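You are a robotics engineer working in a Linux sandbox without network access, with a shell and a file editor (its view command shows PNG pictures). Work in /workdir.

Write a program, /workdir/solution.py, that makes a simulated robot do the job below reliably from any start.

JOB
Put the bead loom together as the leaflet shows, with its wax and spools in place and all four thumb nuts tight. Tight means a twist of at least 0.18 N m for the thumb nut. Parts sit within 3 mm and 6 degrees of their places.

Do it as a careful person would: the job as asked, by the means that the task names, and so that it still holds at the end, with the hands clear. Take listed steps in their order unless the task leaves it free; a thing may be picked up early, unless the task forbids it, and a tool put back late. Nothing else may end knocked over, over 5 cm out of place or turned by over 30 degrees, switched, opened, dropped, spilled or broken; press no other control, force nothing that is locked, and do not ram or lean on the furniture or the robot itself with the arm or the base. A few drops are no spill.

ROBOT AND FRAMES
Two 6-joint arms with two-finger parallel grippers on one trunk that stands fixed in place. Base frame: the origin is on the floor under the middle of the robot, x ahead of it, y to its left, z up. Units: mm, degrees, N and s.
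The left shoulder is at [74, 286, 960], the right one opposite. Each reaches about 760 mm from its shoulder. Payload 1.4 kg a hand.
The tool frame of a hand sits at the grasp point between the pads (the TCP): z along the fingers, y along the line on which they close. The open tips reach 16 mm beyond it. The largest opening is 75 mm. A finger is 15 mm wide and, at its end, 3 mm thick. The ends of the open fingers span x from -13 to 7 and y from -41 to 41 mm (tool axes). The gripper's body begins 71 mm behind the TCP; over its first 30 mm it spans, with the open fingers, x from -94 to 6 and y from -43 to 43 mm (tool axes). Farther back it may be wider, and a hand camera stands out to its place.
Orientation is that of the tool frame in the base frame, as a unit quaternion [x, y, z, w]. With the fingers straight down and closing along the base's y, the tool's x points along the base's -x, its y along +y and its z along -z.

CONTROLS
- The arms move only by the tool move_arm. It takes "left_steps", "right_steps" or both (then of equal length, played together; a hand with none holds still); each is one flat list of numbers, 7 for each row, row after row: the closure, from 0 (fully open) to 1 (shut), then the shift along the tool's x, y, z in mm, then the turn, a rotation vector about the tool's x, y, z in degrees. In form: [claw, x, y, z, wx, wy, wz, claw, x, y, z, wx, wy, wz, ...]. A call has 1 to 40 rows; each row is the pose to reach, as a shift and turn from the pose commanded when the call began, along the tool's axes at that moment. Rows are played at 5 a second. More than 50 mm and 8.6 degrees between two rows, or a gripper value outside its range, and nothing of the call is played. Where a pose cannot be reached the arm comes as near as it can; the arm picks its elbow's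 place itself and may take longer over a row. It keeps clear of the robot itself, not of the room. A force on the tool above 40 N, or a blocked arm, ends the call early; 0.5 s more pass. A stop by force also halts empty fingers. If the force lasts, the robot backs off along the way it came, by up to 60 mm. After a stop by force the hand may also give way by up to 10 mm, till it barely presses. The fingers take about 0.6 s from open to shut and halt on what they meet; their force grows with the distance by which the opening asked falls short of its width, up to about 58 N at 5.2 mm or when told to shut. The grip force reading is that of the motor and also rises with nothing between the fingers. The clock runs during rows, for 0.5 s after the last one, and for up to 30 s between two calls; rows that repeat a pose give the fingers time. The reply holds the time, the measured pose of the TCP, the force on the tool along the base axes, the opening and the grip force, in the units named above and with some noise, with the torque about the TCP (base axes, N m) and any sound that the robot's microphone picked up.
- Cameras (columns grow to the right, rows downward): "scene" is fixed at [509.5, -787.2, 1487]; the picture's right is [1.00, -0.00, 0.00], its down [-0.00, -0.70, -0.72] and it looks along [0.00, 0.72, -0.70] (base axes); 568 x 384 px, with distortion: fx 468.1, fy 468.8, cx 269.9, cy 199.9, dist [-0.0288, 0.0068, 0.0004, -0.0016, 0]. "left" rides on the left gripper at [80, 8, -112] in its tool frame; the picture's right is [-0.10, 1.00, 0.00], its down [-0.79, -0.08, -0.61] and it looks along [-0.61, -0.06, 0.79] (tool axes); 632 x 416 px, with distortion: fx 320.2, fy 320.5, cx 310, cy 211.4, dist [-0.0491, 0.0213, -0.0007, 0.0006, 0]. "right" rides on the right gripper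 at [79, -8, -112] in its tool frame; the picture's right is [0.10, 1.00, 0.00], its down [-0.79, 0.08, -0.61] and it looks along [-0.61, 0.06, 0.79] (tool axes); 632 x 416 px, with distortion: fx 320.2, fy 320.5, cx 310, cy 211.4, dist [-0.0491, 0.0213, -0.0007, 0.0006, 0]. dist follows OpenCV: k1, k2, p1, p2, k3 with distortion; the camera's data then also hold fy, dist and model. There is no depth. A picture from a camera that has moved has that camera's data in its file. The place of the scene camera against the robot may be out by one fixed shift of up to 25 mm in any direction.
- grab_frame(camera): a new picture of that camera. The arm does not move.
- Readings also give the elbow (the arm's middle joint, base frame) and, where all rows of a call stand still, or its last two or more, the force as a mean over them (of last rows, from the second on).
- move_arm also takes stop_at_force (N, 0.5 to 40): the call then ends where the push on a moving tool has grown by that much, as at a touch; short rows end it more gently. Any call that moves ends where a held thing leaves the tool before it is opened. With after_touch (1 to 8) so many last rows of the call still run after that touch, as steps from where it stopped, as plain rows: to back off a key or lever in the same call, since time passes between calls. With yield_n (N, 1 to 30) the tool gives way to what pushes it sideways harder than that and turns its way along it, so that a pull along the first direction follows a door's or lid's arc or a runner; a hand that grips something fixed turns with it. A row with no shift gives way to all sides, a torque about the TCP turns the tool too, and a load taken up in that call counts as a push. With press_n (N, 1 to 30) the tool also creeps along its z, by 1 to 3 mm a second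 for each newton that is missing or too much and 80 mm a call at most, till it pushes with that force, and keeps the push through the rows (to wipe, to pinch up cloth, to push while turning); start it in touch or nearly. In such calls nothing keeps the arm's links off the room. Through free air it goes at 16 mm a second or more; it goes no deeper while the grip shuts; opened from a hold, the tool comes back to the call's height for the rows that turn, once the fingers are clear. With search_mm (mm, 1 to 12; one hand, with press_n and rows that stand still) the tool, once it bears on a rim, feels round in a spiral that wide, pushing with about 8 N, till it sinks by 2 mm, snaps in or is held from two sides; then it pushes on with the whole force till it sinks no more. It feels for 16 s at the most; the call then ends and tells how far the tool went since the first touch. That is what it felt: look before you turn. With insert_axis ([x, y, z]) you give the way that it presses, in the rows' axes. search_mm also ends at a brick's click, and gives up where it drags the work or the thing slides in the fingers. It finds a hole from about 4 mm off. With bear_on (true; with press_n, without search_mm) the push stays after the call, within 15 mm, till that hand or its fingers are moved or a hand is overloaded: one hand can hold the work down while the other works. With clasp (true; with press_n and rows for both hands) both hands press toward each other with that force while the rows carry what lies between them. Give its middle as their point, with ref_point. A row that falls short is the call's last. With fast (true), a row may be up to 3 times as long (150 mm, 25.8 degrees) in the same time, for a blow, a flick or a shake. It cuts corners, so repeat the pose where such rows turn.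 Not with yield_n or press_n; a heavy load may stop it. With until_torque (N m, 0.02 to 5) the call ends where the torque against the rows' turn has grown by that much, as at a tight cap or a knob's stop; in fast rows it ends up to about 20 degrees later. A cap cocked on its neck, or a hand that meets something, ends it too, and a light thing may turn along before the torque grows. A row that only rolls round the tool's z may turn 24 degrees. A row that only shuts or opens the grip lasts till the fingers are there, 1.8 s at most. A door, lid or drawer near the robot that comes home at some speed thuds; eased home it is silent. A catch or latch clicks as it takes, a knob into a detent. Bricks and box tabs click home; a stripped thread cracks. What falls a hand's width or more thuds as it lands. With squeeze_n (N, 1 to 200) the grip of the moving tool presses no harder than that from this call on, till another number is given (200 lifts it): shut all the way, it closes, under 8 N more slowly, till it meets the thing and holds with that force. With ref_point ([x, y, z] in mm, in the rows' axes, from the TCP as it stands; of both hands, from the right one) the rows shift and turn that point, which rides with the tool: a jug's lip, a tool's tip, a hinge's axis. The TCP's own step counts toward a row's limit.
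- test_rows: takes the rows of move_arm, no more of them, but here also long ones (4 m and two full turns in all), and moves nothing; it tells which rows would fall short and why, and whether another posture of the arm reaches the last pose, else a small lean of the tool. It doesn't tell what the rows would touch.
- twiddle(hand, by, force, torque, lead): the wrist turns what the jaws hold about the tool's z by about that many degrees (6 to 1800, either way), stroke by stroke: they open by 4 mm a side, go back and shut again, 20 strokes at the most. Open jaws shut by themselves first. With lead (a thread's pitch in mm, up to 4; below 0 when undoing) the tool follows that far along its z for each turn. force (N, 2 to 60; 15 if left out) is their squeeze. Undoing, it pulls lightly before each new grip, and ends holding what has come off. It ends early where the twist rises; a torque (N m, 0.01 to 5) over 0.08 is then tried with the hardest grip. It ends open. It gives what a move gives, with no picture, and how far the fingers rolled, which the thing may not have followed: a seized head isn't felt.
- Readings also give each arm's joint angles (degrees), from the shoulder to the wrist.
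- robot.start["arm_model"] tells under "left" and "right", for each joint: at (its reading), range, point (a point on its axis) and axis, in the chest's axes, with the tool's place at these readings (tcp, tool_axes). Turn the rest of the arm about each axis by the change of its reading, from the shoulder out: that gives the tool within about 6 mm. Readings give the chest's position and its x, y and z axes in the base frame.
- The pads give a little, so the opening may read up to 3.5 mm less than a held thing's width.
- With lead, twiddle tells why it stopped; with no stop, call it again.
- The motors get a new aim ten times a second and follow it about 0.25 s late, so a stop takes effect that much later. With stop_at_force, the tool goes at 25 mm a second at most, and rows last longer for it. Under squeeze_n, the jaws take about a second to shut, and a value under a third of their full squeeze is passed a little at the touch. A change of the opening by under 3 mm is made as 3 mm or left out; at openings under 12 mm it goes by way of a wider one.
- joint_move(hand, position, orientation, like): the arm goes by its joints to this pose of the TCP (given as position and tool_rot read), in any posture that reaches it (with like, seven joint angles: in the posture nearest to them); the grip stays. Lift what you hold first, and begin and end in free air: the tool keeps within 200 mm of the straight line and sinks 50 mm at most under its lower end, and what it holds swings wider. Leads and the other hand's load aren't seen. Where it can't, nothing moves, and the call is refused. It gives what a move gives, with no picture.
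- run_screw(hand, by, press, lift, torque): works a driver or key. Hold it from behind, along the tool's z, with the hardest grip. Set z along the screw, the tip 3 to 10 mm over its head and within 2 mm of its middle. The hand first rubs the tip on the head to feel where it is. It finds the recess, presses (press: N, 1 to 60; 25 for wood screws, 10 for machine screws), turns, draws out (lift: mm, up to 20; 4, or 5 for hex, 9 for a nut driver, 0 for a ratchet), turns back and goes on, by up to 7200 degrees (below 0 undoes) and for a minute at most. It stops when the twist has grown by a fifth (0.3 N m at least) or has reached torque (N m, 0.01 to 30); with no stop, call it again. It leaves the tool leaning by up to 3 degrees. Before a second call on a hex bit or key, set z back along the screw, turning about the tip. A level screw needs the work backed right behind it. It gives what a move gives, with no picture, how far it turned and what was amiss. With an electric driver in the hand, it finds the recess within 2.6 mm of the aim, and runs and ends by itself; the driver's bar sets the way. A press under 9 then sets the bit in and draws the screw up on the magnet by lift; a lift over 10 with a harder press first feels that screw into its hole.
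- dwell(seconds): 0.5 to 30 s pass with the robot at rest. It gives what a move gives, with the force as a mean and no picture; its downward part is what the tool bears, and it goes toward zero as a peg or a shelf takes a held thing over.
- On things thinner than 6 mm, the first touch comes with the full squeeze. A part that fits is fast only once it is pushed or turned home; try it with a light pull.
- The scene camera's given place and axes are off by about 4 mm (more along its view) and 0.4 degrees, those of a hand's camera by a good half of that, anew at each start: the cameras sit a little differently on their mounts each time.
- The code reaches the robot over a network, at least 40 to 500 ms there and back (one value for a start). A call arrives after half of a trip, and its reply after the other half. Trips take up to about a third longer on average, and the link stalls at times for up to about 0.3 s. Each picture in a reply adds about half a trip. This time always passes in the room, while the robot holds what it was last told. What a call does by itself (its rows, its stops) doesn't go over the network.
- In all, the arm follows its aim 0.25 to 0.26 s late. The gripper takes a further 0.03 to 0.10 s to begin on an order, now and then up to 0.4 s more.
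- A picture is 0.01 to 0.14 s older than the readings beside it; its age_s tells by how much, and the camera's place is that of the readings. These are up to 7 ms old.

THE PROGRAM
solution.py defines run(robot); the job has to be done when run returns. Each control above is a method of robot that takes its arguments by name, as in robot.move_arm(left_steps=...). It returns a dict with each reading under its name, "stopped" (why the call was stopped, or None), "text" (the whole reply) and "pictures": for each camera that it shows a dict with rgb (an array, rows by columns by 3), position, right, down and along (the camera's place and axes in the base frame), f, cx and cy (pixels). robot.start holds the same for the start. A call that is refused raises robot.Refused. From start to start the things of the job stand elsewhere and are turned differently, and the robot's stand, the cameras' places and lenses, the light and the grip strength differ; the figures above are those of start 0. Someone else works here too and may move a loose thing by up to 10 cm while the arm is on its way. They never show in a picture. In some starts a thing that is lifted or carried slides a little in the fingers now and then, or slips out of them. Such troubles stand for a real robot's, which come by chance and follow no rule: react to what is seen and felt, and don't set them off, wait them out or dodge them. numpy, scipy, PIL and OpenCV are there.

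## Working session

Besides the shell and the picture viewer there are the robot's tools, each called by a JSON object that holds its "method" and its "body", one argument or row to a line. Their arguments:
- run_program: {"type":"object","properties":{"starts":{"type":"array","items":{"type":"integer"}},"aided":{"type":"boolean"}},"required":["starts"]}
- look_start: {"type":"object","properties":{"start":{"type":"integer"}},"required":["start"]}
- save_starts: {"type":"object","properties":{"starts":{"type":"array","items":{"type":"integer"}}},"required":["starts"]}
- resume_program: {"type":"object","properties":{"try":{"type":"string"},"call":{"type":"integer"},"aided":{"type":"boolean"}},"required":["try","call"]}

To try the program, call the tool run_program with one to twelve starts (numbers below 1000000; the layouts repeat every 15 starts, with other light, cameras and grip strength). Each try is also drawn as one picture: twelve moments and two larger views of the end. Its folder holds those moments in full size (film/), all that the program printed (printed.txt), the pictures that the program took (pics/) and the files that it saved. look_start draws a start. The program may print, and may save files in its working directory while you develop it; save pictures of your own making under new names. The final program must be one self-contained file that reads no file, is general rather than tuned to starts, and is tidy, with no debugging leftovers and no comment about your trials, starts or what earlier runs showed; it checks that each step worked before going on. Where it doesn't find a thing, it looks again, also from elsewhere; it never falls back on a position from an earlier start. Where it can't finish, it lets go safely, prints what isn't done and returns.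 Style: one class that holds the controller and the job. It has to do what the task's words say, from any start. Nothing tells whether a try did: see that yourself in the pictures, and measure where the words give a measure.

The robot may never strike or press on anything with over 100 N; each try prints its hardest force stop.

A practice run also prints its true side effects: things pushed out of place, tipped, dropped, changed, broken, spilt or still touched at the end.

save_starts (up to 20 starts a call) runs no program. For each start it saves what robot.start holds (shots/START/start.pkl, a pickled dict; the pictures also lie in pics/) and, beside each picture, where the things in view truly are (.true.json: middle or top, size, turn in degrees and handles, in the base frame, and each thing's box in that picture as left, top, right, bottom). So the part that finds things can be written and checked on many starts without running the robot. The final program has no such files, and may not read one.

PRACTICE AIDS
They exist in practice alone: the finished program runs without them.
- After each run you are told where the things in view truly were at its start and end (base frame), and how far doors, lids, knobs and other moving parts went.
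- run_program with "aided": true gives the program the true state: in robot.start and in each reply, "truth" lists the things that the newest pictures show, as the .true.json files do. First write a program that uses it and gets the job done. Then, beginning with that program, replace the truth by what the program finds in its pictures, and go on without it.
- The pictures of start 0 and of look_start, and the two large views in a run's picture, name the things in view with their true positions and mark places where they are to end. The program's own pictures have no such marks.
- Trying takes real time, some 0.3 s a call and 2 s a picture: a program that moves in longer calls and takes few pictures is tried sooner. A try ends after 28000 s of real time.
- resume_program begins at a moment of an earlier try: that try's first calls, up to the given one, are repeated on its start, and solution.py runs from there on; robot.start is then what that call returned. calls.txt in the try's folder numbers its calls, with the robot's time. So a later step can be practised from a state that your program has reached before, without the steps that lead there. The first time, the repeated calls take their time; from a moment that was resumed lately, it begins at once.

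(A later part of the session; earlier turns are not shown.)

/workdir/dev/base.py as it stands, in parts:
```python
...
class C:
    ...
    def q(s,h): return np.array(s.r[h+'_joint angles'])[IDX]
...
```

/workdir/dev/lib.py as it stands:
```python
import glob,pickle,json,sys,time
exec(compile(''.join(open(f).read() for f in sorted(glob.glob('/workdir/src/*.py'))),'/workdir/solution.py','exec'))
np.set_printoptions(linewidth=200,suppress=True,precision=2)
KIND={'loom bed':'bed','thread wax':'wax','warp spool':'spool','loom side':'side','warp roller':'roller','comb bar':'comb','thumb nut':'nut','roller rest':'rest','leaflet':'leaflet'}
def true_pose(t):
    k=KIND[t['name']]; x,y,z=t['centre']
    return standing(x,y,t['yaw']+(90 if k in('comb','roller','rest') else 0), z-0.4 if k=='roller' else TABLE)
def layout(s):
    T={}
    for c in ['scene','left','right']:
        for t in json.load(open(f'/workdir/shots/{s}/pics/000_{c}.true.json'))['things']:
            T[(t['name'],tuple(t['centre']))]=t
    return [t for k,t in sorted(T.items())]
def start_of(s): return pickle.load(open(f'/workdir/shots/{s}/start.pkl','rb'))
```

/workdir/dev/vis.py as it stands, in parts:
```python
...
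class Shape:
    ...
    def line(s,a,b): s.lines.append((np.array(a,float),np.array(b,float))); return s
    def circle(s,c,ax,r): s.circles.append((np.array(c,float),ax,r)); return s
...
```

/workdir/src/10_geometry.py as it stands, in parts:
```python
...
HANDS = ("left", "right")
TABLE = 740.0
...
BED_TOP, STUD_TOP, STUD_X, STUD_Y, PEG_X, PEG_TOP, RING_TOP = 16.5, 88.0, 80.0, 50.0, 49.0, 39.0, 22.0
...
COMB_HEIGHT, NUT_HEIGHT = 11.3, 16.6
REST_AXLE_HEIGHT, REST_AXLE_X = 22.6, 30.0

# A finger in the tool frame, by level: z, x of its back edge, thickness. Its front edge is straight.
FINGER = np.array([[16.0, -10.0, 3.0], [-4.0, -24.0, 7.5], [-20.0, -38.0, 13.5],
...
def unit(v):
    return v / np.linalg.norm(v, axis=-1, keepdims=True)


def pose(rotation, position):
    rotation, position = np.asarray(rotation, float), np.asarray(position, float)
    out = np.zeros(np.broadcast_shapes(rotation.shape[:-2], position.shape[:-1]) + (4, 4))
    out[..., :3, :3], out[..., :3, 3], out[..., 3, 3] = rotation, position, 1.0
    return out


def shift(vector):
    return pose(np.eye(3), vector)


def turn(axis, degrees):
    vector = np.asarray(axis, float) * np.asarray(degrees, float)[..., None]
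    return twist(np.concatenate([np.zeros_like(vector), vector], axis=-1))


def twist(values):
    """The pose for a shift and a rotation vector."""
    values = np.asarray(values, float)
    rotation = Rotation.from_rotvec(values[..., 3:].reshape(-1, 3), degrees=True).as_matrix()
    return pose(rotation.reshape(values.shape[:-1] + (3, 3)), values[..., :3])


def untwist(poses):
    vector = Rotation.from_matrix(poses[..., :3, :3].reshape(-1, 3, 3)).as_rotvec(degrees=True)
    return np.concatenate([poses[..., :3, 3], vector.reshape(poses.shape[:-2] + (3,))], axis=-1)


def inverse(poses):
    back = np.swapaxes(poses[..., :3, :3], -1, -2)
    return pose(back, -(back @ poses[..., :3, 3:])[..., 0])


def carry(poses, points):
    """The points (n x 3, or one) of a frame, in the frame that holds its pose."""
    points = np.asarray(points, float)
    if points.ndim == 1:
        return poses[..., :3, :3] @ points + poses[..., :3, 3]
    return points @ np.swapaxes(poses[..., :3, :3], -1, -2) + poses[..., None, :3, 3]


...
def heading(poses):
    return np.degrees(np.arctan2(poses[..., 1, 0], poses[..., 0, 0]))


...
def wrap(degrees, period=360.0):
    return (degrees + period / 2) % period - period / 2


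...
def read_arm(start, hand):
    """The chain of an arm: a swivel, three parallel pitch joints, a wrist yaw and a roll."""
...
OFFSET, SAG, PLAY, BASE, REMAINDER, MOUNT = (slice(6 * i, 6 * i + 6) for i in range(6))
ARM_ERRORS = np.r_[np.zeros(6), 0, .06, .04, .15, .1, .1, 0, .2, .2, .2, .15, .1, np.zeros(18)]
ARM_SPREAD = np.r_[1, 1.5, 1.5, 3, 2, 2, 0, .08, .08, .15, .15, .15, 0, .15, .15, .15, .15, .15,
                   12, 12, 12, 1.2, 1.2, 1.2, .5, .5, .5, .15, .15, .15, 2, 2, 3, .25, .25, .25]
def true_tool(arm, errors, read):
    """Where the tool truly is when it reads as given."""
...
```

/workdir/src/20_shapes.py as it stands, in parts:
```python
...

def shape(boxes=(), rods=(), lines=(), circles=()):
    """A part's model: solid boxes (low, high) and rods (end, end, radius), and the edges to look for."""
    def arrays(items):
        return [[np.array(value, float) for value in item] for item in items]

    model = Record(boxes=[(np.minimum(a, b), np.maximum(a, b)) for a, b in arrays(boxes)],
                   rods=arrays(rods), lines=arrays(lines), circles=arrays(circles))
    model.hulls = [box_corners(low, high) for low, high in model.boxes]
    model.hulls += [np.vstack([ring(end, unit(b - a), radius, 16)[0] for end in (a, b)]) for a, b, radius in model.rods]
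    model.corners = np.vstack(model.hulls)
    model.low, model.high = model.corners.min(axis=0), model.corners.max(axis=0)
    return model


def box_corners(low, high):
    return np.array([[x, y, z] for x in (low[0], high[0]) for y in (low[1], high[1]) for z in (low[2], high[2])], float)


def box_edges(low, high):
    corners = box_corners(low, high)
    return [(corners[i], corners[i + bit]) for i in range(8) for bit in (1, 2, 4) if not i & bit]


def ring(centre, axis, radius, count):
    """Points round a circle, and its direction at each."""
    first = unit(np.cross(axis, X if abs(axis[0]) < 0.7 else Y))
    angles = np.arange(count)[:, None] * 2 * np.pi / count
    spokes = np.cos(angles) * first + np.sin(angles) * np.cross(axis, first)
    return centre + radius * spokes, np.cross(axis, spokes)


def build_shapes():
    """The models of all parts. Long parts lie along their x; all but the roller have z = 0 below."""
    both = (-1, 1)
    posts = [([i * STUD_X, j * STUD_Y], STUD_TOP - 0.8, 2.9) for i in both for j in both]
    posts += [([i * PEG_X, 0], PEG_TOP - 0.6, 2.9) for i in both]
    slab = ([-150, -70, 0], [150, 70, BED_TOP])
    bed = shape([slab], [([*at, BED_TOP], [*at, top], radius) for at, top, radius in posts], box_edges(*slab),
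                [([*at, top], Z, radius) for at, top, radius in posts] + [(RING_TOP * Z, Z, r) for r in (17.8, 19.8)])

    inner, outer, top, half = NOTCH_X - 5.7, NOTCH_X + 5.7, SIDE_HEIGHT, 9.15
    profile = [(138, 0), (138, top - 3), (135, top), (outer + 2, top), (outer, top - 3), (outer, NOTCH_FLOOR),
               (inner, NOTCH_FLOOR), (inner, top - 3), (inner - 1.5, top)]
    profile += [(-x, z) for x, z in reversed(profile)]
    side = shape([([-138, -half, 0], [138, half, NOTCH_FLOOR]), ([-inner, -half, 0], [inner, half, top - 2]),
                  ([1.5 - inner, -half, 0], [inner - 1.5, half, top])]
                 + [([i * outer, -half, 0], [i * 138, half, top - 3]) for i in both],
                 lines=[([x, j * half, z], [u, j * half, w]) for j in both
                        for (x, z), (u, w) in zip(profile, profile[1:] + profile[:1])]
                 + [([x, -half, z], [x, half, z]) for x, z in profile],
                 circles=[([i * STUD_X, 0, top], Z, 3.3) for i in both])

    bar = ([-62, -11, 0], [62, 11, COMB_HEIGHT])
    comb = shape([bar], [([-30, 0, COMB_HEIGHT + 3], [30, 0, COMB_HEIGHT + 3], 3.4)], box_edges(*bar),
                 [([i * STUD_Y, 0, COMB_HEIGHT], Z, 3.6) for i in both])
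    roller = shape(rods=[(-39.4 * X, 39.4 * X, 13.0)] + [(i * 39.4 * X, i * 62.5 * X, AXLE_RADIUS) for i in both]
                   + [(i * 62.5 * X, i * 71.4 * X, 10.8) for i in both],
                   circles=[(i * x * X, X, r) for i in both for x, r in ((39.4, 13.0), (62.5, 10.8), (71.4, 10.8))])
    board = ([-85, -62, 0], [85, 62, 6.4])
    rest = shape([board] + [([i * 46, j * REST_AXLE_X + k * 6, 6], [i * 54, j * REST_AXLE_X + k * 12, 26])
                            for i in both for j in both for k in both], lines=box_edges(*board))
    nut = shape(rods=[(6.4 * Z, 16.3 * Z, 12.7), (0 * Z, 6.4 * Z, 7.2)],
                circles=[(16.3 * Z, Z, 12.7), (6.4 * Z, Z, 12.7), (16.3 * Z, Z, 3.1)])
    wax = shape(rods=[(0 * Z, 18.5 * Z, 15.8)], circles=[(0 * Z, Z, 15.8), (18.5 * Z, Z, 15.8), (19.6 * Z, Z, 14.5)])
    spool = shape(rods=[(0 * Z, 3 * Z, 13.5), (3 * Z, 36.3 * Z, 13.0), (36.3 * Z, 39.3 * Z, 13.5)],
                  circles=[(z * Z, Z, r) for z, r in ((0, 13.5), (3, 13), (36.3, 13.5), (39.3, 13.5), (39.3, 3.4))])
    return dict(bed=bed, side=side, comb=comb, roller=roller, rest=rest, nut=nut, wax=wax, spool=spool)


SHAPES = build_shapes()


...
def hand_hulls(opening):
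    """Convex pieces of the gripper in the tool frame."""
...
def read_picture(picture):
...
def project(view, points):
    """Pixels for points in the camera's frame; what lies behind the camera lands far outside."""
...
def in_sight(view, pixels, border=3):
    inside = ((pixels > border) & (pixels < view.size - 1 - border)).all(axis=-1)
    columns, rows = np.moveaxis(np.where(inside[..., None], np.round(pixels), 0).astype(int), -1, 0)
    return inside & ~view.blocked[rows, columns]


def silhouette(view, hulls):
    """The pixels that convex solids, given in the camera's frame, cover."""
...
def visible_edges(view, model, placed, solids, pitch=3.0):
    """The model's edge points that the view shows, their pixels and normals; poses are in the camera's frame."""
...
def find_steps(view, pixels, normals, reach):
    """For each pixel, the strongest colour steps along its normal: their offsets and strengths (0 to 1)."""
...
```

View /workdir/v/a.png

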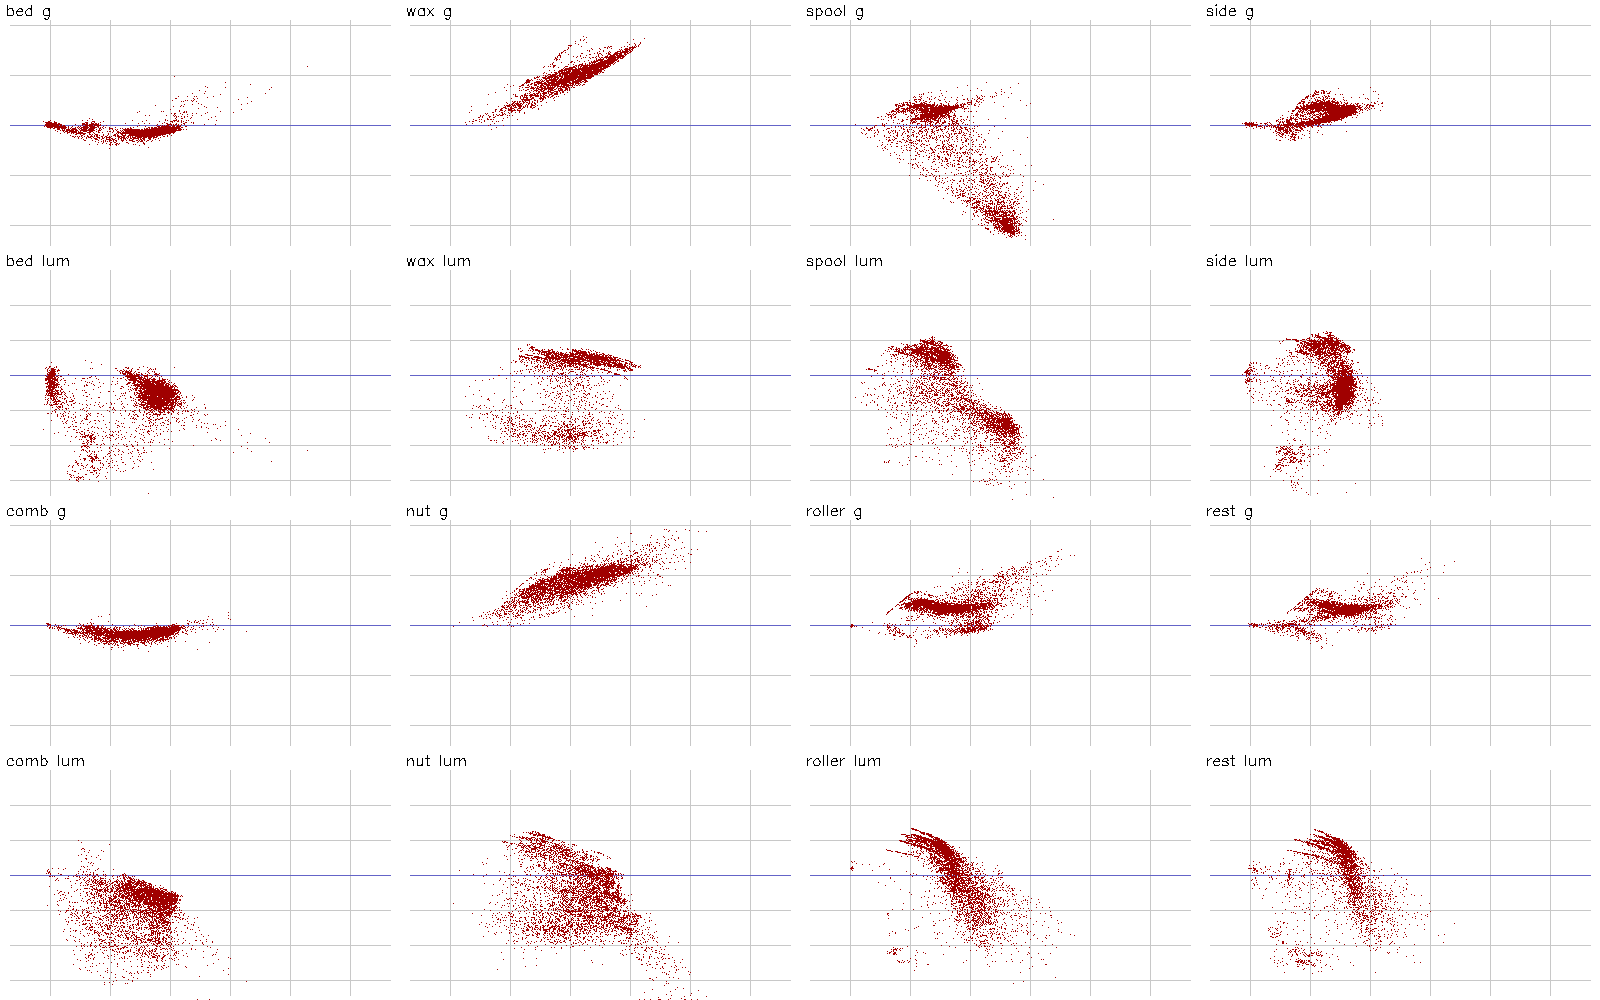

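```bash
cd /workdir && python3 - <<'E'
import re
s=open('src/20_shapes.py').read()
head=s[:s.index('def shape(')]
rest=s[s.index('def box_corners'):]
s=head+'''def shape(colours, body, boxes=(), rods=(), lines=(), circles=(), lean=0.0):
    """A part's model: solid boxes (low, high) and rods (end, end, radius), and the edges to look for.

    The body (half length, half width, bottom, top) gives the points that have to show the part's
    colours, and round it pairs of points of which at least one must not.
    """
    def arrays(items):
        return [[np.array(value, float) for value in item] for item in items]

    def outline(grow, z):
        if model.round:
            return ring(z * Z, Z, length + grow, 14)[0]
        x, y = length + grow, width + grow
        points = [[u, sign * y, z] for sign in (-1, 1) for u in np.linspace(-x, x, 8)]
        points += [[sign * x, v, z] for sign in (-1, 1) for v in np.linspace(-y, y, 5)[1:-1]]
        return carry(turn(X, lean), points)

    length, width, bottom, top = body
    model = Record(colours=colours, body=body, round=length == width, lines=arrays(lines), circles=arrays(circles),
                   boxes=[(np.minimum(a, b), np.maximum(a, b)) for a, b in arrays(boxes)], rods=arrays(rods))
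    margin = 2.0 + width / 25
    model.inside = np.vstack([outline(-margin, top - 1), outline(-margin, bottom + 1)[::2], outline(-0.6 * width, top)[::2]])
    model.around = np.stack([outline(margin, bottom), outline(margin, top)])
    model.hulls = [box_corners(low, high) for low, high in model.boxes]
    model.hulls += [np.vstack([ring(end, unit(b - a), radius, 16)[0] for end in (a, b)]) for a, b, radius in model.rods]
    model.hulls = model.hulls or [outline(0, top)]
    model.corners = np.vstack(model.hulls)
    return model


'''+rest
s=s.replace("bed = shape([slab], [([*at, BED_TOP], [*at, top], radius) for at, top, radius in posts], box_edges(*slab),",
 "bed = shape(\"brown\", (150, 70, 0, BED_TOP), [slab],\n                [([*at, BED_TOP], [*at, top], radius) for at, top, radius in posts], box_edges(*slab),")
s=s.replace("side = shape([([-138","side = shape(\"pale\", (138, half, 0, top),\n                 [([-138")
s=s.replace("comb = shape([bar], [([-30, 0, COMB_HEIGHT + 3], [30, 0, COMB_HEIGHT + 3], 3.4)], box_edges(*bar),",
 "comb = shape(\"brown\", (62, 11, 0, COMB_HEIGHT), [bar],\n                 [([-30, 0, COMB_HEIGHT + 3], [30, 0, COMB_HEIGHT + 3], 3.4)], box_edges(*bar),")
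s=s.replace("roller = shape(rods=[","roller = shape(\"pale\", (39.4, 11, -5, 5),\n                   rods=[")
s=s.replace("""rest = shape([board] + [([i * 46, j * REST_AXLE_X + k * 6, 6], [i * 54, j * REST_AXLE_X + k * 12, 26])
                            for i in both for j in both for k in both], lines=box_edges(*board))""",
"""rest = shape("pale", (85, 62, 0, 6.4),
                 [board] + [([i * 46, j * REST_AXLE_X + k * 6, 6], [i * 54, j * REST_AXLE_X + k * 12, 26])
                            for i in both for j in both for k in both], lines=box_edges(*board))""")
s=s.replace("nut = shape(rods","nut = shape(\"yellow white\", (13, 13, 6.4, 16.3), rods")
s=s.replace("wax = shape(rods=[(0 * Z, 18.5 * Z, 15.8)], circles","wax = shape(\"yellow\", (16, 16, 0, 19), rods=[(0 * Z, 18.5 * Z, 15.8)],\n                circles")
s=s.replace("spool = shape(rods","spool = shape(\"red pale\", (13.5, 13.5, 0, 39.3),\n                  rods")
s=s.replace("""    return dict(bed=bed, side=side, comb=comb, roller=roller, rest=rest, nut=nut, wax=wax, spool=spool)""",
"""    sheet = carry(turn(X, LEAFLET_SLOPE), [[-210, 0, 0], [210, 0, 0], [210, 297, 0], [-210, 297, 0]])
    leaflet = shape("white", (210, 148.5, 0, 0), lines=zip(sheet, np.roll(sheet, 1, axis=0)), lean=LEAFLET_SLOPE)
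    for points in (leaflet.inside, leaflet.around, leaflet.corners, *leaflet.hulls):
        points += sheet.mean(axis=0)
    return dict(bed=bed, leaflet=leaflet, rest=rest, side=side, comb=comb, roller=roller, spool=spool, wax=wax, nut=nut)""")
s=s.replace('''SHAPES = build_shapes()
''','''def finger_shape(opening):
    """The outline of the fingers as the hand's own camera sees it."""
    outline = np.array([[6, 20.95, -42], [6, 11.46, -20], [3.92, 8.26, -4], [5.88, 3.32, 16], [5.88, 0.4, 16],
                        [-6.02, 0.4, 16], [-24.13, 0.88, -4], [-38.63, 2.01, -20]]) + opening / 2 * Y
    both = [outline * [1, sign, 1] for sign in (-1, 1)]
    return Record(colours="", lines=[edge for line in both for edge in zip(line, line[1:])],
                  boxes=[], rods=[], circles=[], corners=np.vstack(both))


SHAPES = build_shapes()
''')
open('src/20_shapes.py','w').write(s)
s=open('src/10_geometry.py').read()
s=s.replace("REST_AXLE_HEIGHT, REST_AXLE_X = 22.6, 30.0\n","REST_AXLE_HEIGHT, REST_AXLE_X = 22.6, 30.0\nLEAFLET_SLOPE = 63.0\n")
open('src/10_geometry.py','w').write(s)
E
cat > src/30_matching.py <<'E'


def colour_logs(view):
    """For each pixel: how warm, how green and how bright it is, as logarithms."""
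    logs = np.log(view.image + 8)
    return logs[..., 0] - logs[..., 2], logs[..., 1] - (logs[..., 0] + logs[..., 2]) / 2, logs.mean(axis=2)


def rays_to_height(view, camera, pixels, height):
    """Where the rays through the pixels meet a level plane."""
    matrix = np.array([[view.focal[0], 0, view.centre[0]], [0, view.focal[1], view.centre[1]], [0, 0, 1]])
    flat = cv2.undistortPoints(np.asarray(pixels, float).reshape(-1, 1, 2), matrix, view.distortion).reshape(-1, 2)
    rays = np.c_[flat, np.ones(len(flat))] @ camera[:3, :3].T
    return camera[:3, 3] + rays * ((height - camera[2, 3]) / np.minimum(rays[:, 2], -1e-3))[:, None]


def table_tint(view, camera):
    """The colour of the table top, which is the coolest large surface in front of the robot."""
    ground = np.array([[x, y, TABLE] for x in range(200, 700, 8) for y in range(-400, 400, 8)])
    pixels = project(view, carry(inverse(camera), ground))
    columns, rows = np.round(pixels[in_sight(view, pixels)]).astype(int).T
    colours = np.stack(colour_logs(view), axis=-1)[rows, columns]
    colours = colours[colours[:, 2] > np.median(colours[:, 2]) - 0.6]
    return np.median(colours[np.abs(colours[:, 0] - np.percentile(colours[:, 0], 15)) < 0.07], axis=0)


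def sort_colours(view, tint):
    """Gives the view a map (0 to 1) for each colour that matters, judged against the table's."""
    def ramp(values, zero, one):
        return np.clip((values - zero) / (one - zero), 0, 1).astype(np.float32)

    warm, green, bright = (logs - usual for logs, usual in zip(colour_logs(view), tint))
    hue, coloured = green / np.maximum(warm, 0.3), ramp(warm, 0.38, 0.52)
    glare = ramp(view.image[..., 1], 238, 250)
    view.colours = dict(
        table=ramp(np.abs(warm + 0.03), 0.22, 0.14) * ramp(np.abs(green), 0.07, 0.04) * ramp(bright, -1.3, -1.0) * (1 - glare),
        red=coloured * ramp(hue, -0.1, -0.2), brown=coloured * ramp(hue, -0.22, -0.14) * ramp(hue, 0.04, 0.015),
        pale=np.maximum(coloured, glare * ramp(warm, 0.3, 0.42)) * ramp(hue, 0.005, 0.035) * ramp(hue, 0.24, 0.18),
        yellow=coloured * ramp(hue, 0.1, 0.16),
        white=(1 - coloured) * ramp(warm, 0.08, 0.14) * np.maximum(ramp(bright, 0.1, 0.25), glare))


def own_colour(view, model):
    return np.minimum(sum(view.colours[name] for name in model.colours.split()), 1.0)


def colour_fit(view, model, placed):
    """For poses in the camera's frame: the shares of the part that are in sight and show its colour,
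    and the shares round it that are in sight, show another colour and show the table."""
    def look_up(points, *maps):
        pixels = project(view, carry(placed, points))
        seen = in_sight(view, pixels, 1)
        columns, rows = np.moveaxis(np.where(seen[..., None], np.round(pixels), 0).astype(int), -1, 0)
        return np.stack([seen] + [seen * values[rows, columns] for values in maps])

    own, table = own_colour(view, model), view.colours["table"]
    inside = look_up(model.inside, own, table).mean(axis=-1)
    around = np.maximum(*(look_up(points, 1 - own, table) for points in model.around)).mean(axis=-1)
    score = 1.3 * inside[1] - 0.3 * inside[0] - 0.7 * inside[2] + 1.5 * around[1] + 0.5 * around[2] - around[0]
    return Record(score=score / 2, seen=np.minimum(inside[0], around[0]), own=inside[1] / (inside[0] + 1e-6),
                  bare=inside[2] / (inside[0] + 1e-6), other=around[1] / (around[0] + 1e-6),
                  table=around[2] / (around[0] + 1e-6))


def colour_search(view, model, placed, spread):
    """The change of a pose, within its spread (6 x 6), that fits the part's colours best."""
    draws = np.random.default_rng(0)
    values, vectors = np.linalg.eigh(spread)
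    scale = vectors * np.sqrt(np.maximum(values, 0))
    middle, scatter = np.zeros(6), 1.5 * np.eye(6)
    for count in (1200, 400, 300, 300, 300):
        samples = middle + draws.standard_normal((count, 6)) @ scatter.T
        score = colour_fit(view, model, placed @ twist(samples @ scale.T)).score - 0.004 * (samples ** 2).sum(axis=1)
        best = samples[np.argsort(-score)[:16]]
        middle = best[:6].mean(axis=0)
        scatter = np.linalg.cholesky(np.cov(best.T) + 0.15 * scatter @ scatter.T)
    return scale @ middle


def pixel_change(view, placed, points):
    """How the points' pixels (n x 2) follow a change of the pose (n x 2 x 6)."""
    pixels = project(view, carry(placed @ twist(0.01 * np.eye(7, 6, -1)), points))
    return np.moveaxis(pixels[1:] - pixels[0], 0, -1) / 0.01


def match(view, model, placed, spread, others):
    """Fits a model to the picture, starting from a pose in the camera's frame and its spread (6 x 6).

    Others are the solids that may hide it: (model, pose, whether it goes along with a correction).
    Returns the pose, the share of edges found, and the curvature and slope of the fit.
    """
    change = pixel_change(view, placed, model.corners)[in_sight(view, project(view, carry(placed, model.corners)), 0)]
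    doubt = np.sqrt(np.einsum("nai,ij,naj->", change, spread, change) / (2 * len(change))) if len(change) else 5.0
    by_colour = doubt > 4 and model.colours and view.by_colour
    offset = colour_search(view, model, placed, spread) if by_colour else np.zeros(6)
    stiffness = np.linalg.inv(spread)
    for blur in np.geomspace(np.clip(doubt, 1.5, 3.0 if by_colour else 5.0), 1.0, 3):
        guess = placed @ twist(offset)
        solids = [(other, guess @ inverse(placed) @ at if along else at) for other, at, along in others]
        points, pixels, normals = visible_edges(view, model, guess, [(model, guess)] + solids)
        if len(points) < 10:
            return None
        rates = np.einsum("na,nai->ni", normals, pixel_change(view, guess, points))
        steps, strengths = find_steps(view, pixels, normals, np.ceil(2.5 * blur))
        worth, step = 1.2 / np.sqrt(len(points)), np.zeros(6)
        for width in np.geomspace(blur, 0.6 * blur, 5):
            weights = strengths * np.exp(-0.5 * ((steps - (rates @ step)[:, None]) / width) ** 2)
            weights /= weights.sum(axis=1, keepdims=True) + 0.15
            curvature = worth * rates.T @ (rates * weights.sum(axis=1)[:, None]) / 0.5 ** 2
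            slope = worth * rates.T @ (weights * steps).sum(axis=1) / 0.5 ** 2
            step = np.linalg.solve(curvature + stiffness, slope - stiffness @ offset)
        offset = untwist(twist(offset) @ twist(step))
    return Record(pose=placed @ twist(offset), support=weights.sum(axis=1).mean(), count=len(points),
                  curvature=curvature, slope=slope - curvature @ step)


def likely_places(view, camera, kind, taken):
    """Poses on the table where the picture's colours, outside the taken pixels, suggest such a part."""
    model = SHAPES[kind]
    middle = model.inside.mean(axis=0)
    height = TABLE + (model.body[1] + 2 if kind == "roller" else 0)
    rows, columns = np.nonzero(((own_colour(view, model) > 0.6) & ~taken & ~view.blocked)[::2, ::2])
    if not len(rows):
        return []
    places = rays_to_height(view, camera, 2 * np.c_[columns, rows], height + middle[2])
    places = places[(places[:, 0] > 60) & (np.linalg.norm(places[:, :2], axis=1) < 1100)]
    places = places[np.unique(np.round(places[:, :2] / (2 + model.body[1] / 5)), axis=0, return_index=True)[1]]
    if not len(places):
        return []
    yaws = np.zeros(1) if model.round else np.arange(0, 360 if kind == "leaflet" else 180, 6.0 if kind == "side" else 10.0)
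    places = places[::1 + len(places) * len(yaws) // 40000]
    poses = (shift(places)[:, None] @ turn(Z, yaws) @ shift(-middle)).reshape(-1, 4, 4)
    scores = np.concatenate([colour_fit(view, model, inverse(camera) @ some).score
                             for some in np.array_split(poses, 1 + len(poses) // 4000)])
    found = []
    while len(found) < 6 and scores.max() > 0.35:
        found.append(poses[np.argmax(scores)])
        scores[np.linalg.norm(carry(poses, middle) - carry(found[-1], middle), axis=1) < 15 + model.body[0] / 2] = 0
    return found
E
cat > src/40_filter.py <<'E'


# --------------------------------------------------------------------------------------- filter

COUNTS = dict(bed=1, leaflet=1, rest=1, side=2, comb=2, roller=2, spool=2, wax=1, nut=4)
SLOTS = dict(left=slice(0, 36), right=slice(36, 72), scene=slice(72, 78))


def on_table(millimetres, degrees):
    """The spread of a part that stands level."""
    return np.array([millimetres, millimetres, 0.15, 0.05, 0.05, degrees])


def new_world(start):
    """All that is believed: the arms' and cameras' errors, then six numbers for each part's pose."""
    spread = np.r_[ARM_SPREAD, ARM_SPREAD, 15, 15, 15, 0.4, 0.4, 0.4, np.zeros(6 * sum(COUNTS.values()))]
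    world = Record(arms={hand: read_arm(start, hand) for hand in HANDS}, parts=[], read={}, opening={}, tints={},
                   mean=np.r_[ARM_ERRORS, ARM_ERRORS, np.zeros(len(spread) - 72)], cov=np.diag(spread ** 2))
    note_readings(world, start)
    world.mounts = {hand: inverse(world.read[hand]) @ read_picture(start["pictures"][hand]).given for hand in HANDS}
    world.mounts["scene"] = read_picture(start["pictures"]["scene"]).given
    for kind, count in COUNTS.items():
        for _ in range(count):
            first = 78 + 6 * len(world.parts)
            world.parts.append(Record(kind=kind, model=SHAPES[kind], slot=slice(first, first + 6), parent=None,
                                      base=np.eye(4), known=False, seen=False, misses=0))
    return world


def note_readings(world, reply):
    """Takes in the arms' readings; the farther an arm has moved, the less its remainder tells."""
    for hand in HANDS:
        read = pose(Rotation.from_quat(reply[hand + "_tool_rot"]).as_matrix(), reply[hand + "_position"])
        way = untwist(inverse(world.read.get(hand, read)) @ read)
        kept = np.exp(-np.linalg.norm(way[:3]) / 250 - np.linalg.norm(way[3:]) / 50)
        slot = np.arange(len(world.mean))[SLOTS[hand]][REMAINDER]
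        world.mean[slot] *= kept
        world.cov[slot] *= kept
        world.cov[:, slot] *= kept
        world.cov[slot, slot] += (1 - kept ** 2) * ARM_SPREAD[REMAINDER] ** 2
        world.read[hand], world.opening[hand] = read, reply[hand + "_grip_width"]


def where(world, thing, state=None):
    """The true pose of a part or of a hand's tool, as believed or for given states."""
    state = world.mean if state is None else state
    if thing is None:
        return np.eye(4)
    if isinstance(thing, str):
        return true_tool(world.arms[thing], state[..., SLOTS[thing]], world.read[thing])
    return where(world, thing.parent, state) @ thing.base @ twist(state[..., thing.slot])


def camera_pose(world, camera, state=None):
    errors = (world.mean if state is None else state)[..., SLOTS[camera]]
    if camera == "scene":
        return world.mounts[camera] @ twist(errors)
    return where(world, camera, state) @ world.mounts[camera] @ twist(errors[..., MOUNT])


def linearised(function, state):
    """A pose that depends on the state, and how it changes in its own axes (6 x n)."""
    poses = function(state + 0.001 * np.eye(len(state) + 1, len(state), -1))
    return poses[0], untwist(inverse(poses[0]) @ poses[1:]).T / 0.001


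def set_part(world, part, parent, base, spread):
    """Believes anew that a part has this pose in its parent's frame."""
    part.parent, part.base, part.known, part.misses = parent, base, True, 0
    world.mean[part.slot] = world.cov[part.slot] = world.cov[:, part.slot] = 0
    loosen(world, part, spread)


def loosen(world, part, spread):
    world.cov[part.slot, part.slot] += np.diag(np.square(spread))


def hand_over(world, part, parent):
    """From now on the part moves with another parent; what is known of its pose is kept."""
    base, rates = linearised(lambda state: inverse(where(world, parent, state)) @ where(world, part, state), world.mean)
    world.cov[part.slot] = rates @ world.cov
    world.cov[:, part.slot] = world.cov @ rates.T
    part.parent, part.base, world.mean[part.slot] = parent, base, 0


def absorb(world, relative, fit, limit=np.inf):
    """Updates the belief by a match, unless it surprises by more than the limit; tells whether it did."""
    state = world.mean
    for _ in range(3):
        predicted, rates = linearised(relative, state)
        miss = untwist(inverse(fit.pose) @ predicted) + rates @ (world.mean - state)
        spread = rates @ world.cov @ rates.T
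        softened = np.linalg.inv(np.eye(6) + fit.curvature @ spread)
        pull = softened @ (fit.slope - fit.curvature @ miss)
        state = world.mean + world.cov @ rates.T @ pull
    if pull @ spread @ pull > limit:
        return False
    world.mean = state
    world.cov = world.cov - world.cov @ rates.T @ softened @ fit.curvature @ rates @ world.cov
    world.cov = (world.cov + world.cov.T) / 2
    return True


def fit_fingers(world, view, hand):
    """Finds how the camera sits on its mount from where it sees its own fingers."""
    def relative(state):
        return inverse(world.mounts[hand] @ twist(state[..., SLOTS[hand]][..., MOUNT]))

    placed, rates = linearised(relative, world.mean)
    bare = Record(**{**vars(view), "blocked": np.zeros_like(view.blocked)})
    fit = match(bare, finger_shape(world.opening[hand]), placed, rates @ world.cov @ rates.T, [])
    return bool(fit and fit.support > 0.45 and absorb(world, relative, fit))


def prepare(world, picture, camera):
    """A picture with its colours sorted and the hands masked out."""
    view = read_picture(picture)
    view.camera, view.by_colour = camera, True
    back = inverse(camera_pose(world, camera))
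    for hand in HANDS:
        hulls = [carry(back @ where(world, hand), hull) for hull in hand_hulls(world.opening[hand])]
        view.blocked |= cv2.dilate(silhouette(view, hulls), np.ones((5, 5), np.uint8)) > 0
    if camera not in world.tints:
        world.tints[camera] = table_tint(view, inverse(back))
    sort_colours(view, world.tints[camera])
    return view


def match_part(world, view, part, leeway):
    """Matches a part where it is believed to be, give or take the leeway."""
    def relative(state):
        return inverse(camera_pose(world, view.camera, state)) @ where(world, part, state)

    def box(model, at):
        pixels = project(view, carry(at, model.corners))
        return pixels.min(axis=0) - 15, pixels.max(axis=0) + 15

    placed, rates = linearised(relative, world.mean)
    back, (low, high), others = inverse(camera_pose(world, view.camera)), box(part.model, placed), []
    for other in world.parts:
        if other.known and other is not part:
            at = back @ where(world, other)
            first, last = box(other.model, at)
            if (first < high).all() and (last > low).all():
                others.append((other.model, at, part.parent not in HANDS and other.parent not in HANDS))
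    view.by_colour = part.kind != "roller" or part.parent is None
    return relative, match(view, part.model, placed, rates @ world.cov @ rates.T + np.diag(np.square(leeway)), others)


def follow_parts(world, view):
    """Matches all known parts that the view should show, the largest first."""
    def area(part):
        hulls = [carry(inverse(camera_pose(world, view.camera)) @ where(world, part), hull) for hull in part.model.hulls]
        return np.count_nonzero(silhouette(view, hulls) & ~view.blocked) if part.known else 0

    for size, part in sorted(((area(part), part) for part in world.parts), key=lambda item: -item[0]):
        part.seen, part.fit = False, None
        if size < 60:
            continue
        leeway = np.full(6, 1.0) if part.parent in HANDS else on_table(0.8, 0.5)
        relative, part.fit = match_part(world, view, part, leeway)
        if not part.fit:
            continue
        colours = colour_fit(view, part.model, part.fit.pose)
        if part.fit.support > 0.3 and colours.bare < 0.3:
            if not absorb(world, relative, part.fit, limit=16):
                loosen(world, part, 2 * leeway)
                absorb(world, relative, part.fit)
            part.seen, part.misses = True, 0
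        elif colours.seen > 0.5 and (colours.bare > 0.3 or part.fit.support < 0.2):
            part.misses += 1


def discover(world, view, kinds):
    """Looks for parts on the table that aren't where they were believed to be, or aren't known yet."""
    def explained():
        back = inverse(camera_pose(world, view.camera))
        hulls = [carry(back @ where(world, part), hull) for part in world.parts if part.seen for hull in part.model.hulls]
        return cv2.dilate(silhouette(view, hulls), np.ones((3, 3), np.uint8)) > 0

    def candidate(kind, place):
        probe = Record(model=SHAPES[kind], kind=kind, parent=None, base=place, slot=None)
        placed, rates = linearised(lambda state: inverse(camera_pose(world, view.camera, state)) @ place, world.mean)
        view.by_colour = True
        spread = rates @ world.cov @ rates.T + np.diag(on_table(4 + probe.model.body[0] / 10, 5.0) ** 2)
        fit = match(view, probe.model, placed, spread, [])
        return probe, fit

    return explained, candidate
E
```

```text
(no output)
```

```bash
cd /workdir && python3 - <<'E'
s=open('src/40_filter.py').read()
s=s[:s.index('def discover(')]+'''def candidates(world, view, kind, taken):
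    """Where the view shows a part of this kind standing on the table, outside the taken pixels."""
    model, found = SHAPES[kind], []
    view.by_colour = True
    for place in likely_places(view, camera_pose(world, view.camera), kind, taken):
        placed, rates = linearised(lambda state: inverse(camera_pose(world, view.camera, state)) @ place, world.mean)
        spread = rates @ world.cov @ rates.T + np.diag(on_table(3 + model.body[0] / 12, 5.0) ** 2)
        back = inverse(camera_pose(world, view.camera))
        fit = match(view, model, placed, spread, [(p.model, back @ where(world, p), False) for p in world.parts if p.seen])
        if fit:
            colours = colour_fit(view, model, fit.pose)
            whole = colours.seen > (0.55 if kind in ("bed", "leaflet") else 0.85)
            TRACE(view, kind, place, fit, colours)
            if (whole and fit.support > 0.45 and colours.own > 0.55 and colours.bare < 0.15 and colours.other > 0.7
                    and colours.table > (0.2 if kind == "leaflet" else 0.45)):
                found.append(Record(kind=kind, place=place, fit=fit, quality=fit.support + colours.score))
    return found


def discover(world, view, kinds):
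    """Looks for parts that aren't known yet, or aren't where they were believed to be."""
    def taken():
        back = inverse(camera_pose(world, view.camera))
        hulls = [carry(back @ where(world, part), hull) for part in world.parts if part.seen for hull in part.model.hulls]
        return cv2.dilate(silhouette(view, hulls), np.ones((3, 3), np.uint8)) > 0

    def owner(find):
        free = [p for p in world.parts if p.kind == find.kind and not p.seen and p.parent not in HANDS]
        away = {id(p): np.linalg.norm(where(world, p)[:2, 3] - find.place[:2, 3]) for p in free if p.known}
        close = [p for p in free if p.known and away[id(p)] < 20 + p.model.body[1]]
        missed = [p for p in free if p.known and p.misses and away[id(p)] < 150]
        return min(close or missed or [p for p in free if not p.known], key=lambda p: away.get(id(p), 0), default=None)

    for group in (["bed"], ["leaflet"], ["rest"], ["side"], ["comb", "roller"], ["spool", "wax", "nut"]):
        if not any(p.kind in group and p.kind in kinds and not p.seen for p in world.parts):
            continue
        finds = [find for kind in group if kind in kinds or kind != "roller" for find in candidates(world, view, kind, taken())]
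        for find in sorted(finds, key=lambda find: -find.quality):
            covered = silhouette(view, [carry(find.fit.pose, hull) for hull in SHAPES[find.kind].hulls]) > 0
            part = owner(find)
            if part is None or taken()[covered].mean() > 0.4:
                continue
            if part.known and abs(wrap(heading(find.place) - heading(where(world, part)))) > 90 and find.kind != "leaflet":
                flip = turn(Z, 180.0)
                find.place, find.fit = find.place @ flip, turned_fit(find.fit, flip)
            set_part(world, part, None, find.place, on_table(40.0, 0.1 if part.model.round else 15.0))
            absorb(world, lambda state: inverse(camera_pose(world, view.camera, state)) @ where(world, part, state), find.fit)
            part.seen, part.fit = True, find.fit


def turned_fit(fit, rotation):
    """The same match for a symmetric part that is taken to stand the other way round."""
    axes = np.kron(np.eye(2), rotation[:3, :3])
    return Record(**{**vars(fit), "pose": fit.pose @ rotation, "curvature": axes.T @ fit.curvature @ axes, "slope": axes.T @ fit.slope})


def TRACE(*a):
    pass
'''
s=s.replace("base=np.eye(4), known=False, seen=False, misses=0))","base=np.eye(4), known=False, seen=False, fit=None, misses=0))")
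open('src/40_filter.py','w').write(s)
E
cat >> dev/lib.py <<'E'
def overlay(world,view,k=2):
    im=cv2.resize(view.rgb[:,:,::-1],None,fx=k,fy=k,interpolation=cv2.INTER_CUBIC)
    back=inverse(camera_pose(world,view.camera)); S=[(p.model,back@where(world,p)) for p in world.parts if p.known]
    for p in world.parts:
        if not p.known: continue
        _,px,_=visible_edges(view,p.model,back@where(world,p),S)
        for u in px: cv2.circle(im,tuple(np.round(((u+.5)*k-.5)*16).astype(int)),14,(0,255,0) if p.seen else (255,0,255),-1,cv2.LINE_AA,4)
        if len(px): cv2.putText(im,p.kind+(' %.2f'%p.fit.support if p.fit else ''),tuple((px.min(0)*k).astype(int)),0,.45,(0,0,0),1,cv2.LINE_AA)
    return im
def sheet(ims,cols,sc=1,name='/workdir/v/a.png'):
    ims=[cv2.resize(i,None,fx=sc,fy=sc,interpolation=cv2.INTER_AREA) for i in ims]
    H=max(i.shape[0] for i in ims);W=max(i.shape[1] for i in ims)
    ims=[cv2.copyMakeBorder(i,0,H-i.shape[0],0,W-i.shape[1],0) for i in ims]
    while len(ims)%cols: ims.append(ims[0]*0)
    cv2.imwrite(name,np.vstack([np.hstack(ims[i:i+cols]) for i in range(0,len(ims),cols)]))
def compare(world,truth):
    """errors of known parts against the truth, after aligning on all matched parts"""
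    T=[(KIND[t['name']],true_pose(t),t) for t in truth if t['name'] in KIND]; pairs=[]; extra=[]
    for p in world.parts:
        if not p.known: continue
        P=where(world,p)
        if p.kind=='leaflet': continue
        c=[(np.linalg.norm(B[:2,3]-P[:2,3]),i) for i,(k,B,t) in enumerate(T) if k==p.kind]
        if c and min(c)[0]<45: pairs.append((p,P,T[min(c)[1]][1],min(c)[1]))
        else: extra.append((p.kind,P[:2,3].round()))
    a=np.array([complex(*P[:2,3]) for _,P,_,_ in pairs]); b=np.array([complex(*B[:2,3]) for _,_,B,_ in pairs])
    if len(a)>1:
        r=np.sum((b-b.mean())*np.conj(a-a.mean())); r/=abs(r); e=np.abs((a-a.mean())*r+b.mean()-b)
    else: e=np.zeros(len(a))
    miss=[k for i,(k,B,t) in enumerate(T) if i not in [q[3] for q in pairs] and k!='leaflet']
    return ' '.join(f'{p.kind}:{x:.1f}' for (p,*_),x in zip(pairs,e))+f' | missing {miss} extra {extra}'
E
cat > dev/d1.py <<'E'
from lib import *
import lib
ims=[]
if len(sys.argv)>2: lib.TRACE=lambda v,k,pl,f,c: print('   ',v.camera,k,pl[:2,3].round(),round(heading(pl)),'sup %.2f'%f.support,{a:round(float(b),2) for a,b in vars(c).items()})
for s in eval(sys.argv[1]):
    st=start_of(s); w=new_world(st); t0=time.time()
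    for c in ['scene','left','right']:
        v=prepare(w,st['pictures'][c],c)
        if c!='scene': ok=fit_fingers(w,v,c)
        follow_parts(w,v); discover(w,v,['bed','leaflet','rest','side','comb']+([] if c=='scene' else ['nut','wax','spool']))
        ims.append(overlay(w,v))
    print(s,'%.1fs'%(time.time()-t0),'leaf',w.parts[1].known,compare(w,layout(s)))
sheet(ims[:12],3,.5)
E
cd dev && python3 d1.py "range(15)"
```

```text
0 5.4s leaf False bed:2.1 comb:2.7 comb:1.5 spool:0.3 spool:0.4 wax:1.7 nut:1.4 nut:1.0 nut:0.7 | missing ['side', 'side', 'rest', 'nut', 'roller', 'roller'] extra []
1 5.1s leaf False bed:1.2 comb:1.5 spool:0.6 spool:2.3 wax:1.3 nut:0.8 nut:0.9 nut:2.1 nut:1.7 | missing ['comb', 'side', 'side', 'rest', 'roller', 'roller'] extra []
2 3.9s leaf False bed:0.6 rest:2.6 side:0.7 side:1.3 comb:2.3 comb:2.0 | missing ['wax', 'nut', 'nut', 'nut', 'nut', 'roller', 'roller', 'spool', 'spool'] extra []
3 4.7s leaf False bed:1.3 side:2.0 comb:4.0 comb:2.1 spool:0.4 wax:2.2 nut:1.4 nut:1.5 nut:0.9 nut:1.5 | missing ['side', 'rest', 'roller', 'roller', 'spool'] extra []
4 4.0s leaf True bed:0.8 rest:1.9 side:0.9 side:1.2 comb:0.5 comb:1.4 spool:0.5 spool:0.7 nut:1.1 nut:0.6 nut:1.8 | missing ['wax', 'nut', 'roller', 'roller'] extra []
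5 4.9s leaf False bed:0.9 side:1.7 comb:0.9 comb:2.0 spool:1.6 nut:2.2 nut:1.4 nut:0.6 nut:1.4 | missing ['side', 'rest', 'wax', 'roller', 'roller', 'spool'] extra []
6 4.6s leaf False bed:1.5 rest:2.7 comb:0.3 comb:1.6 spool:0.5 spool:1.3 wax:0.9 nut:1.2 nut:0.9 nut:0.6 nut:1.6 | missing ['side', 'side', 'roller', 'roller'] extra []
7 4.1s leaf False bed:0.9 rest:2.4 side:0.5 comb:2.2 comb:2.3 spool:0.6 spool:2.0 wax:0.4 nut:1.6 nut:1.3 nut:2.2 | missing ['side', 'nut', 'roller', 'roller'] extra []
8 4.7s leaf False bed:0.6 rest:1.8 side:2.2 wax:1.5 nut:0.8 nut:0.5 nut:1.2 | missing ['comb', 'comb', 'side', 'nut', 'roller', 'roller', 'spool', 'spool'] extra []
9 4.0s leaf True bed:1.5 rest:0.2 side:0.6 side:1.0 wax:1.0 nut:0.7 nut:0.7 nut:0.7 nut:0.8 | missing ['comb', 'comb', 'roller', 'roller', 'spool', 'spool'] extra []
10 4.8s leaf True bed:1.3 rest:1.9 comb:0.5 comb:1.5 spool:0.2 wax:1.1 nut:0.6 nut:0.7 nut:0.7 | missing ['side', 'side', 'nut', 'roller', 'roller', 'spool'] extra []
11 4.6s leaf False bed:1.3 comb:2.1 comb:0.9 spool:0.9 wax:1.5 nut:1.0 nut:1.0 nut:0.3 nut:0.2 | missing ['side', 'side', 'rest', 'roller', 'roller', 'spool'] extra []
12 5.3s leaf False bed:0.9 rest:2.3 comb:1.2 comb:2.1 spool:0.6 spool:1.1 wax:1.1 nut:1.2 nut:1.4 nut:1.4 nut:1.8 | missing ['side', 'side', 'roller', 'roller'] extra []
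13 4.6s leaf False bed:1.2 comb:2.1 comb:0.6 spool:2.4 nut:1.2 nut:2.2 nut:1.3 | missing ['side', 'side', 'rest', 'wax', 'nut', 'roller', 'roller', 'spool'] extra []
14 5.1s leaf False bed:2.9 comb:1.0 spool:2.0 spool:3.7 wax:2.8 nut:4.0 nut:0.8 nut:1.7 | missing ['comb', 'side', 'side', 'rest', 'nut', 'roller', 'roller'] extra []
```

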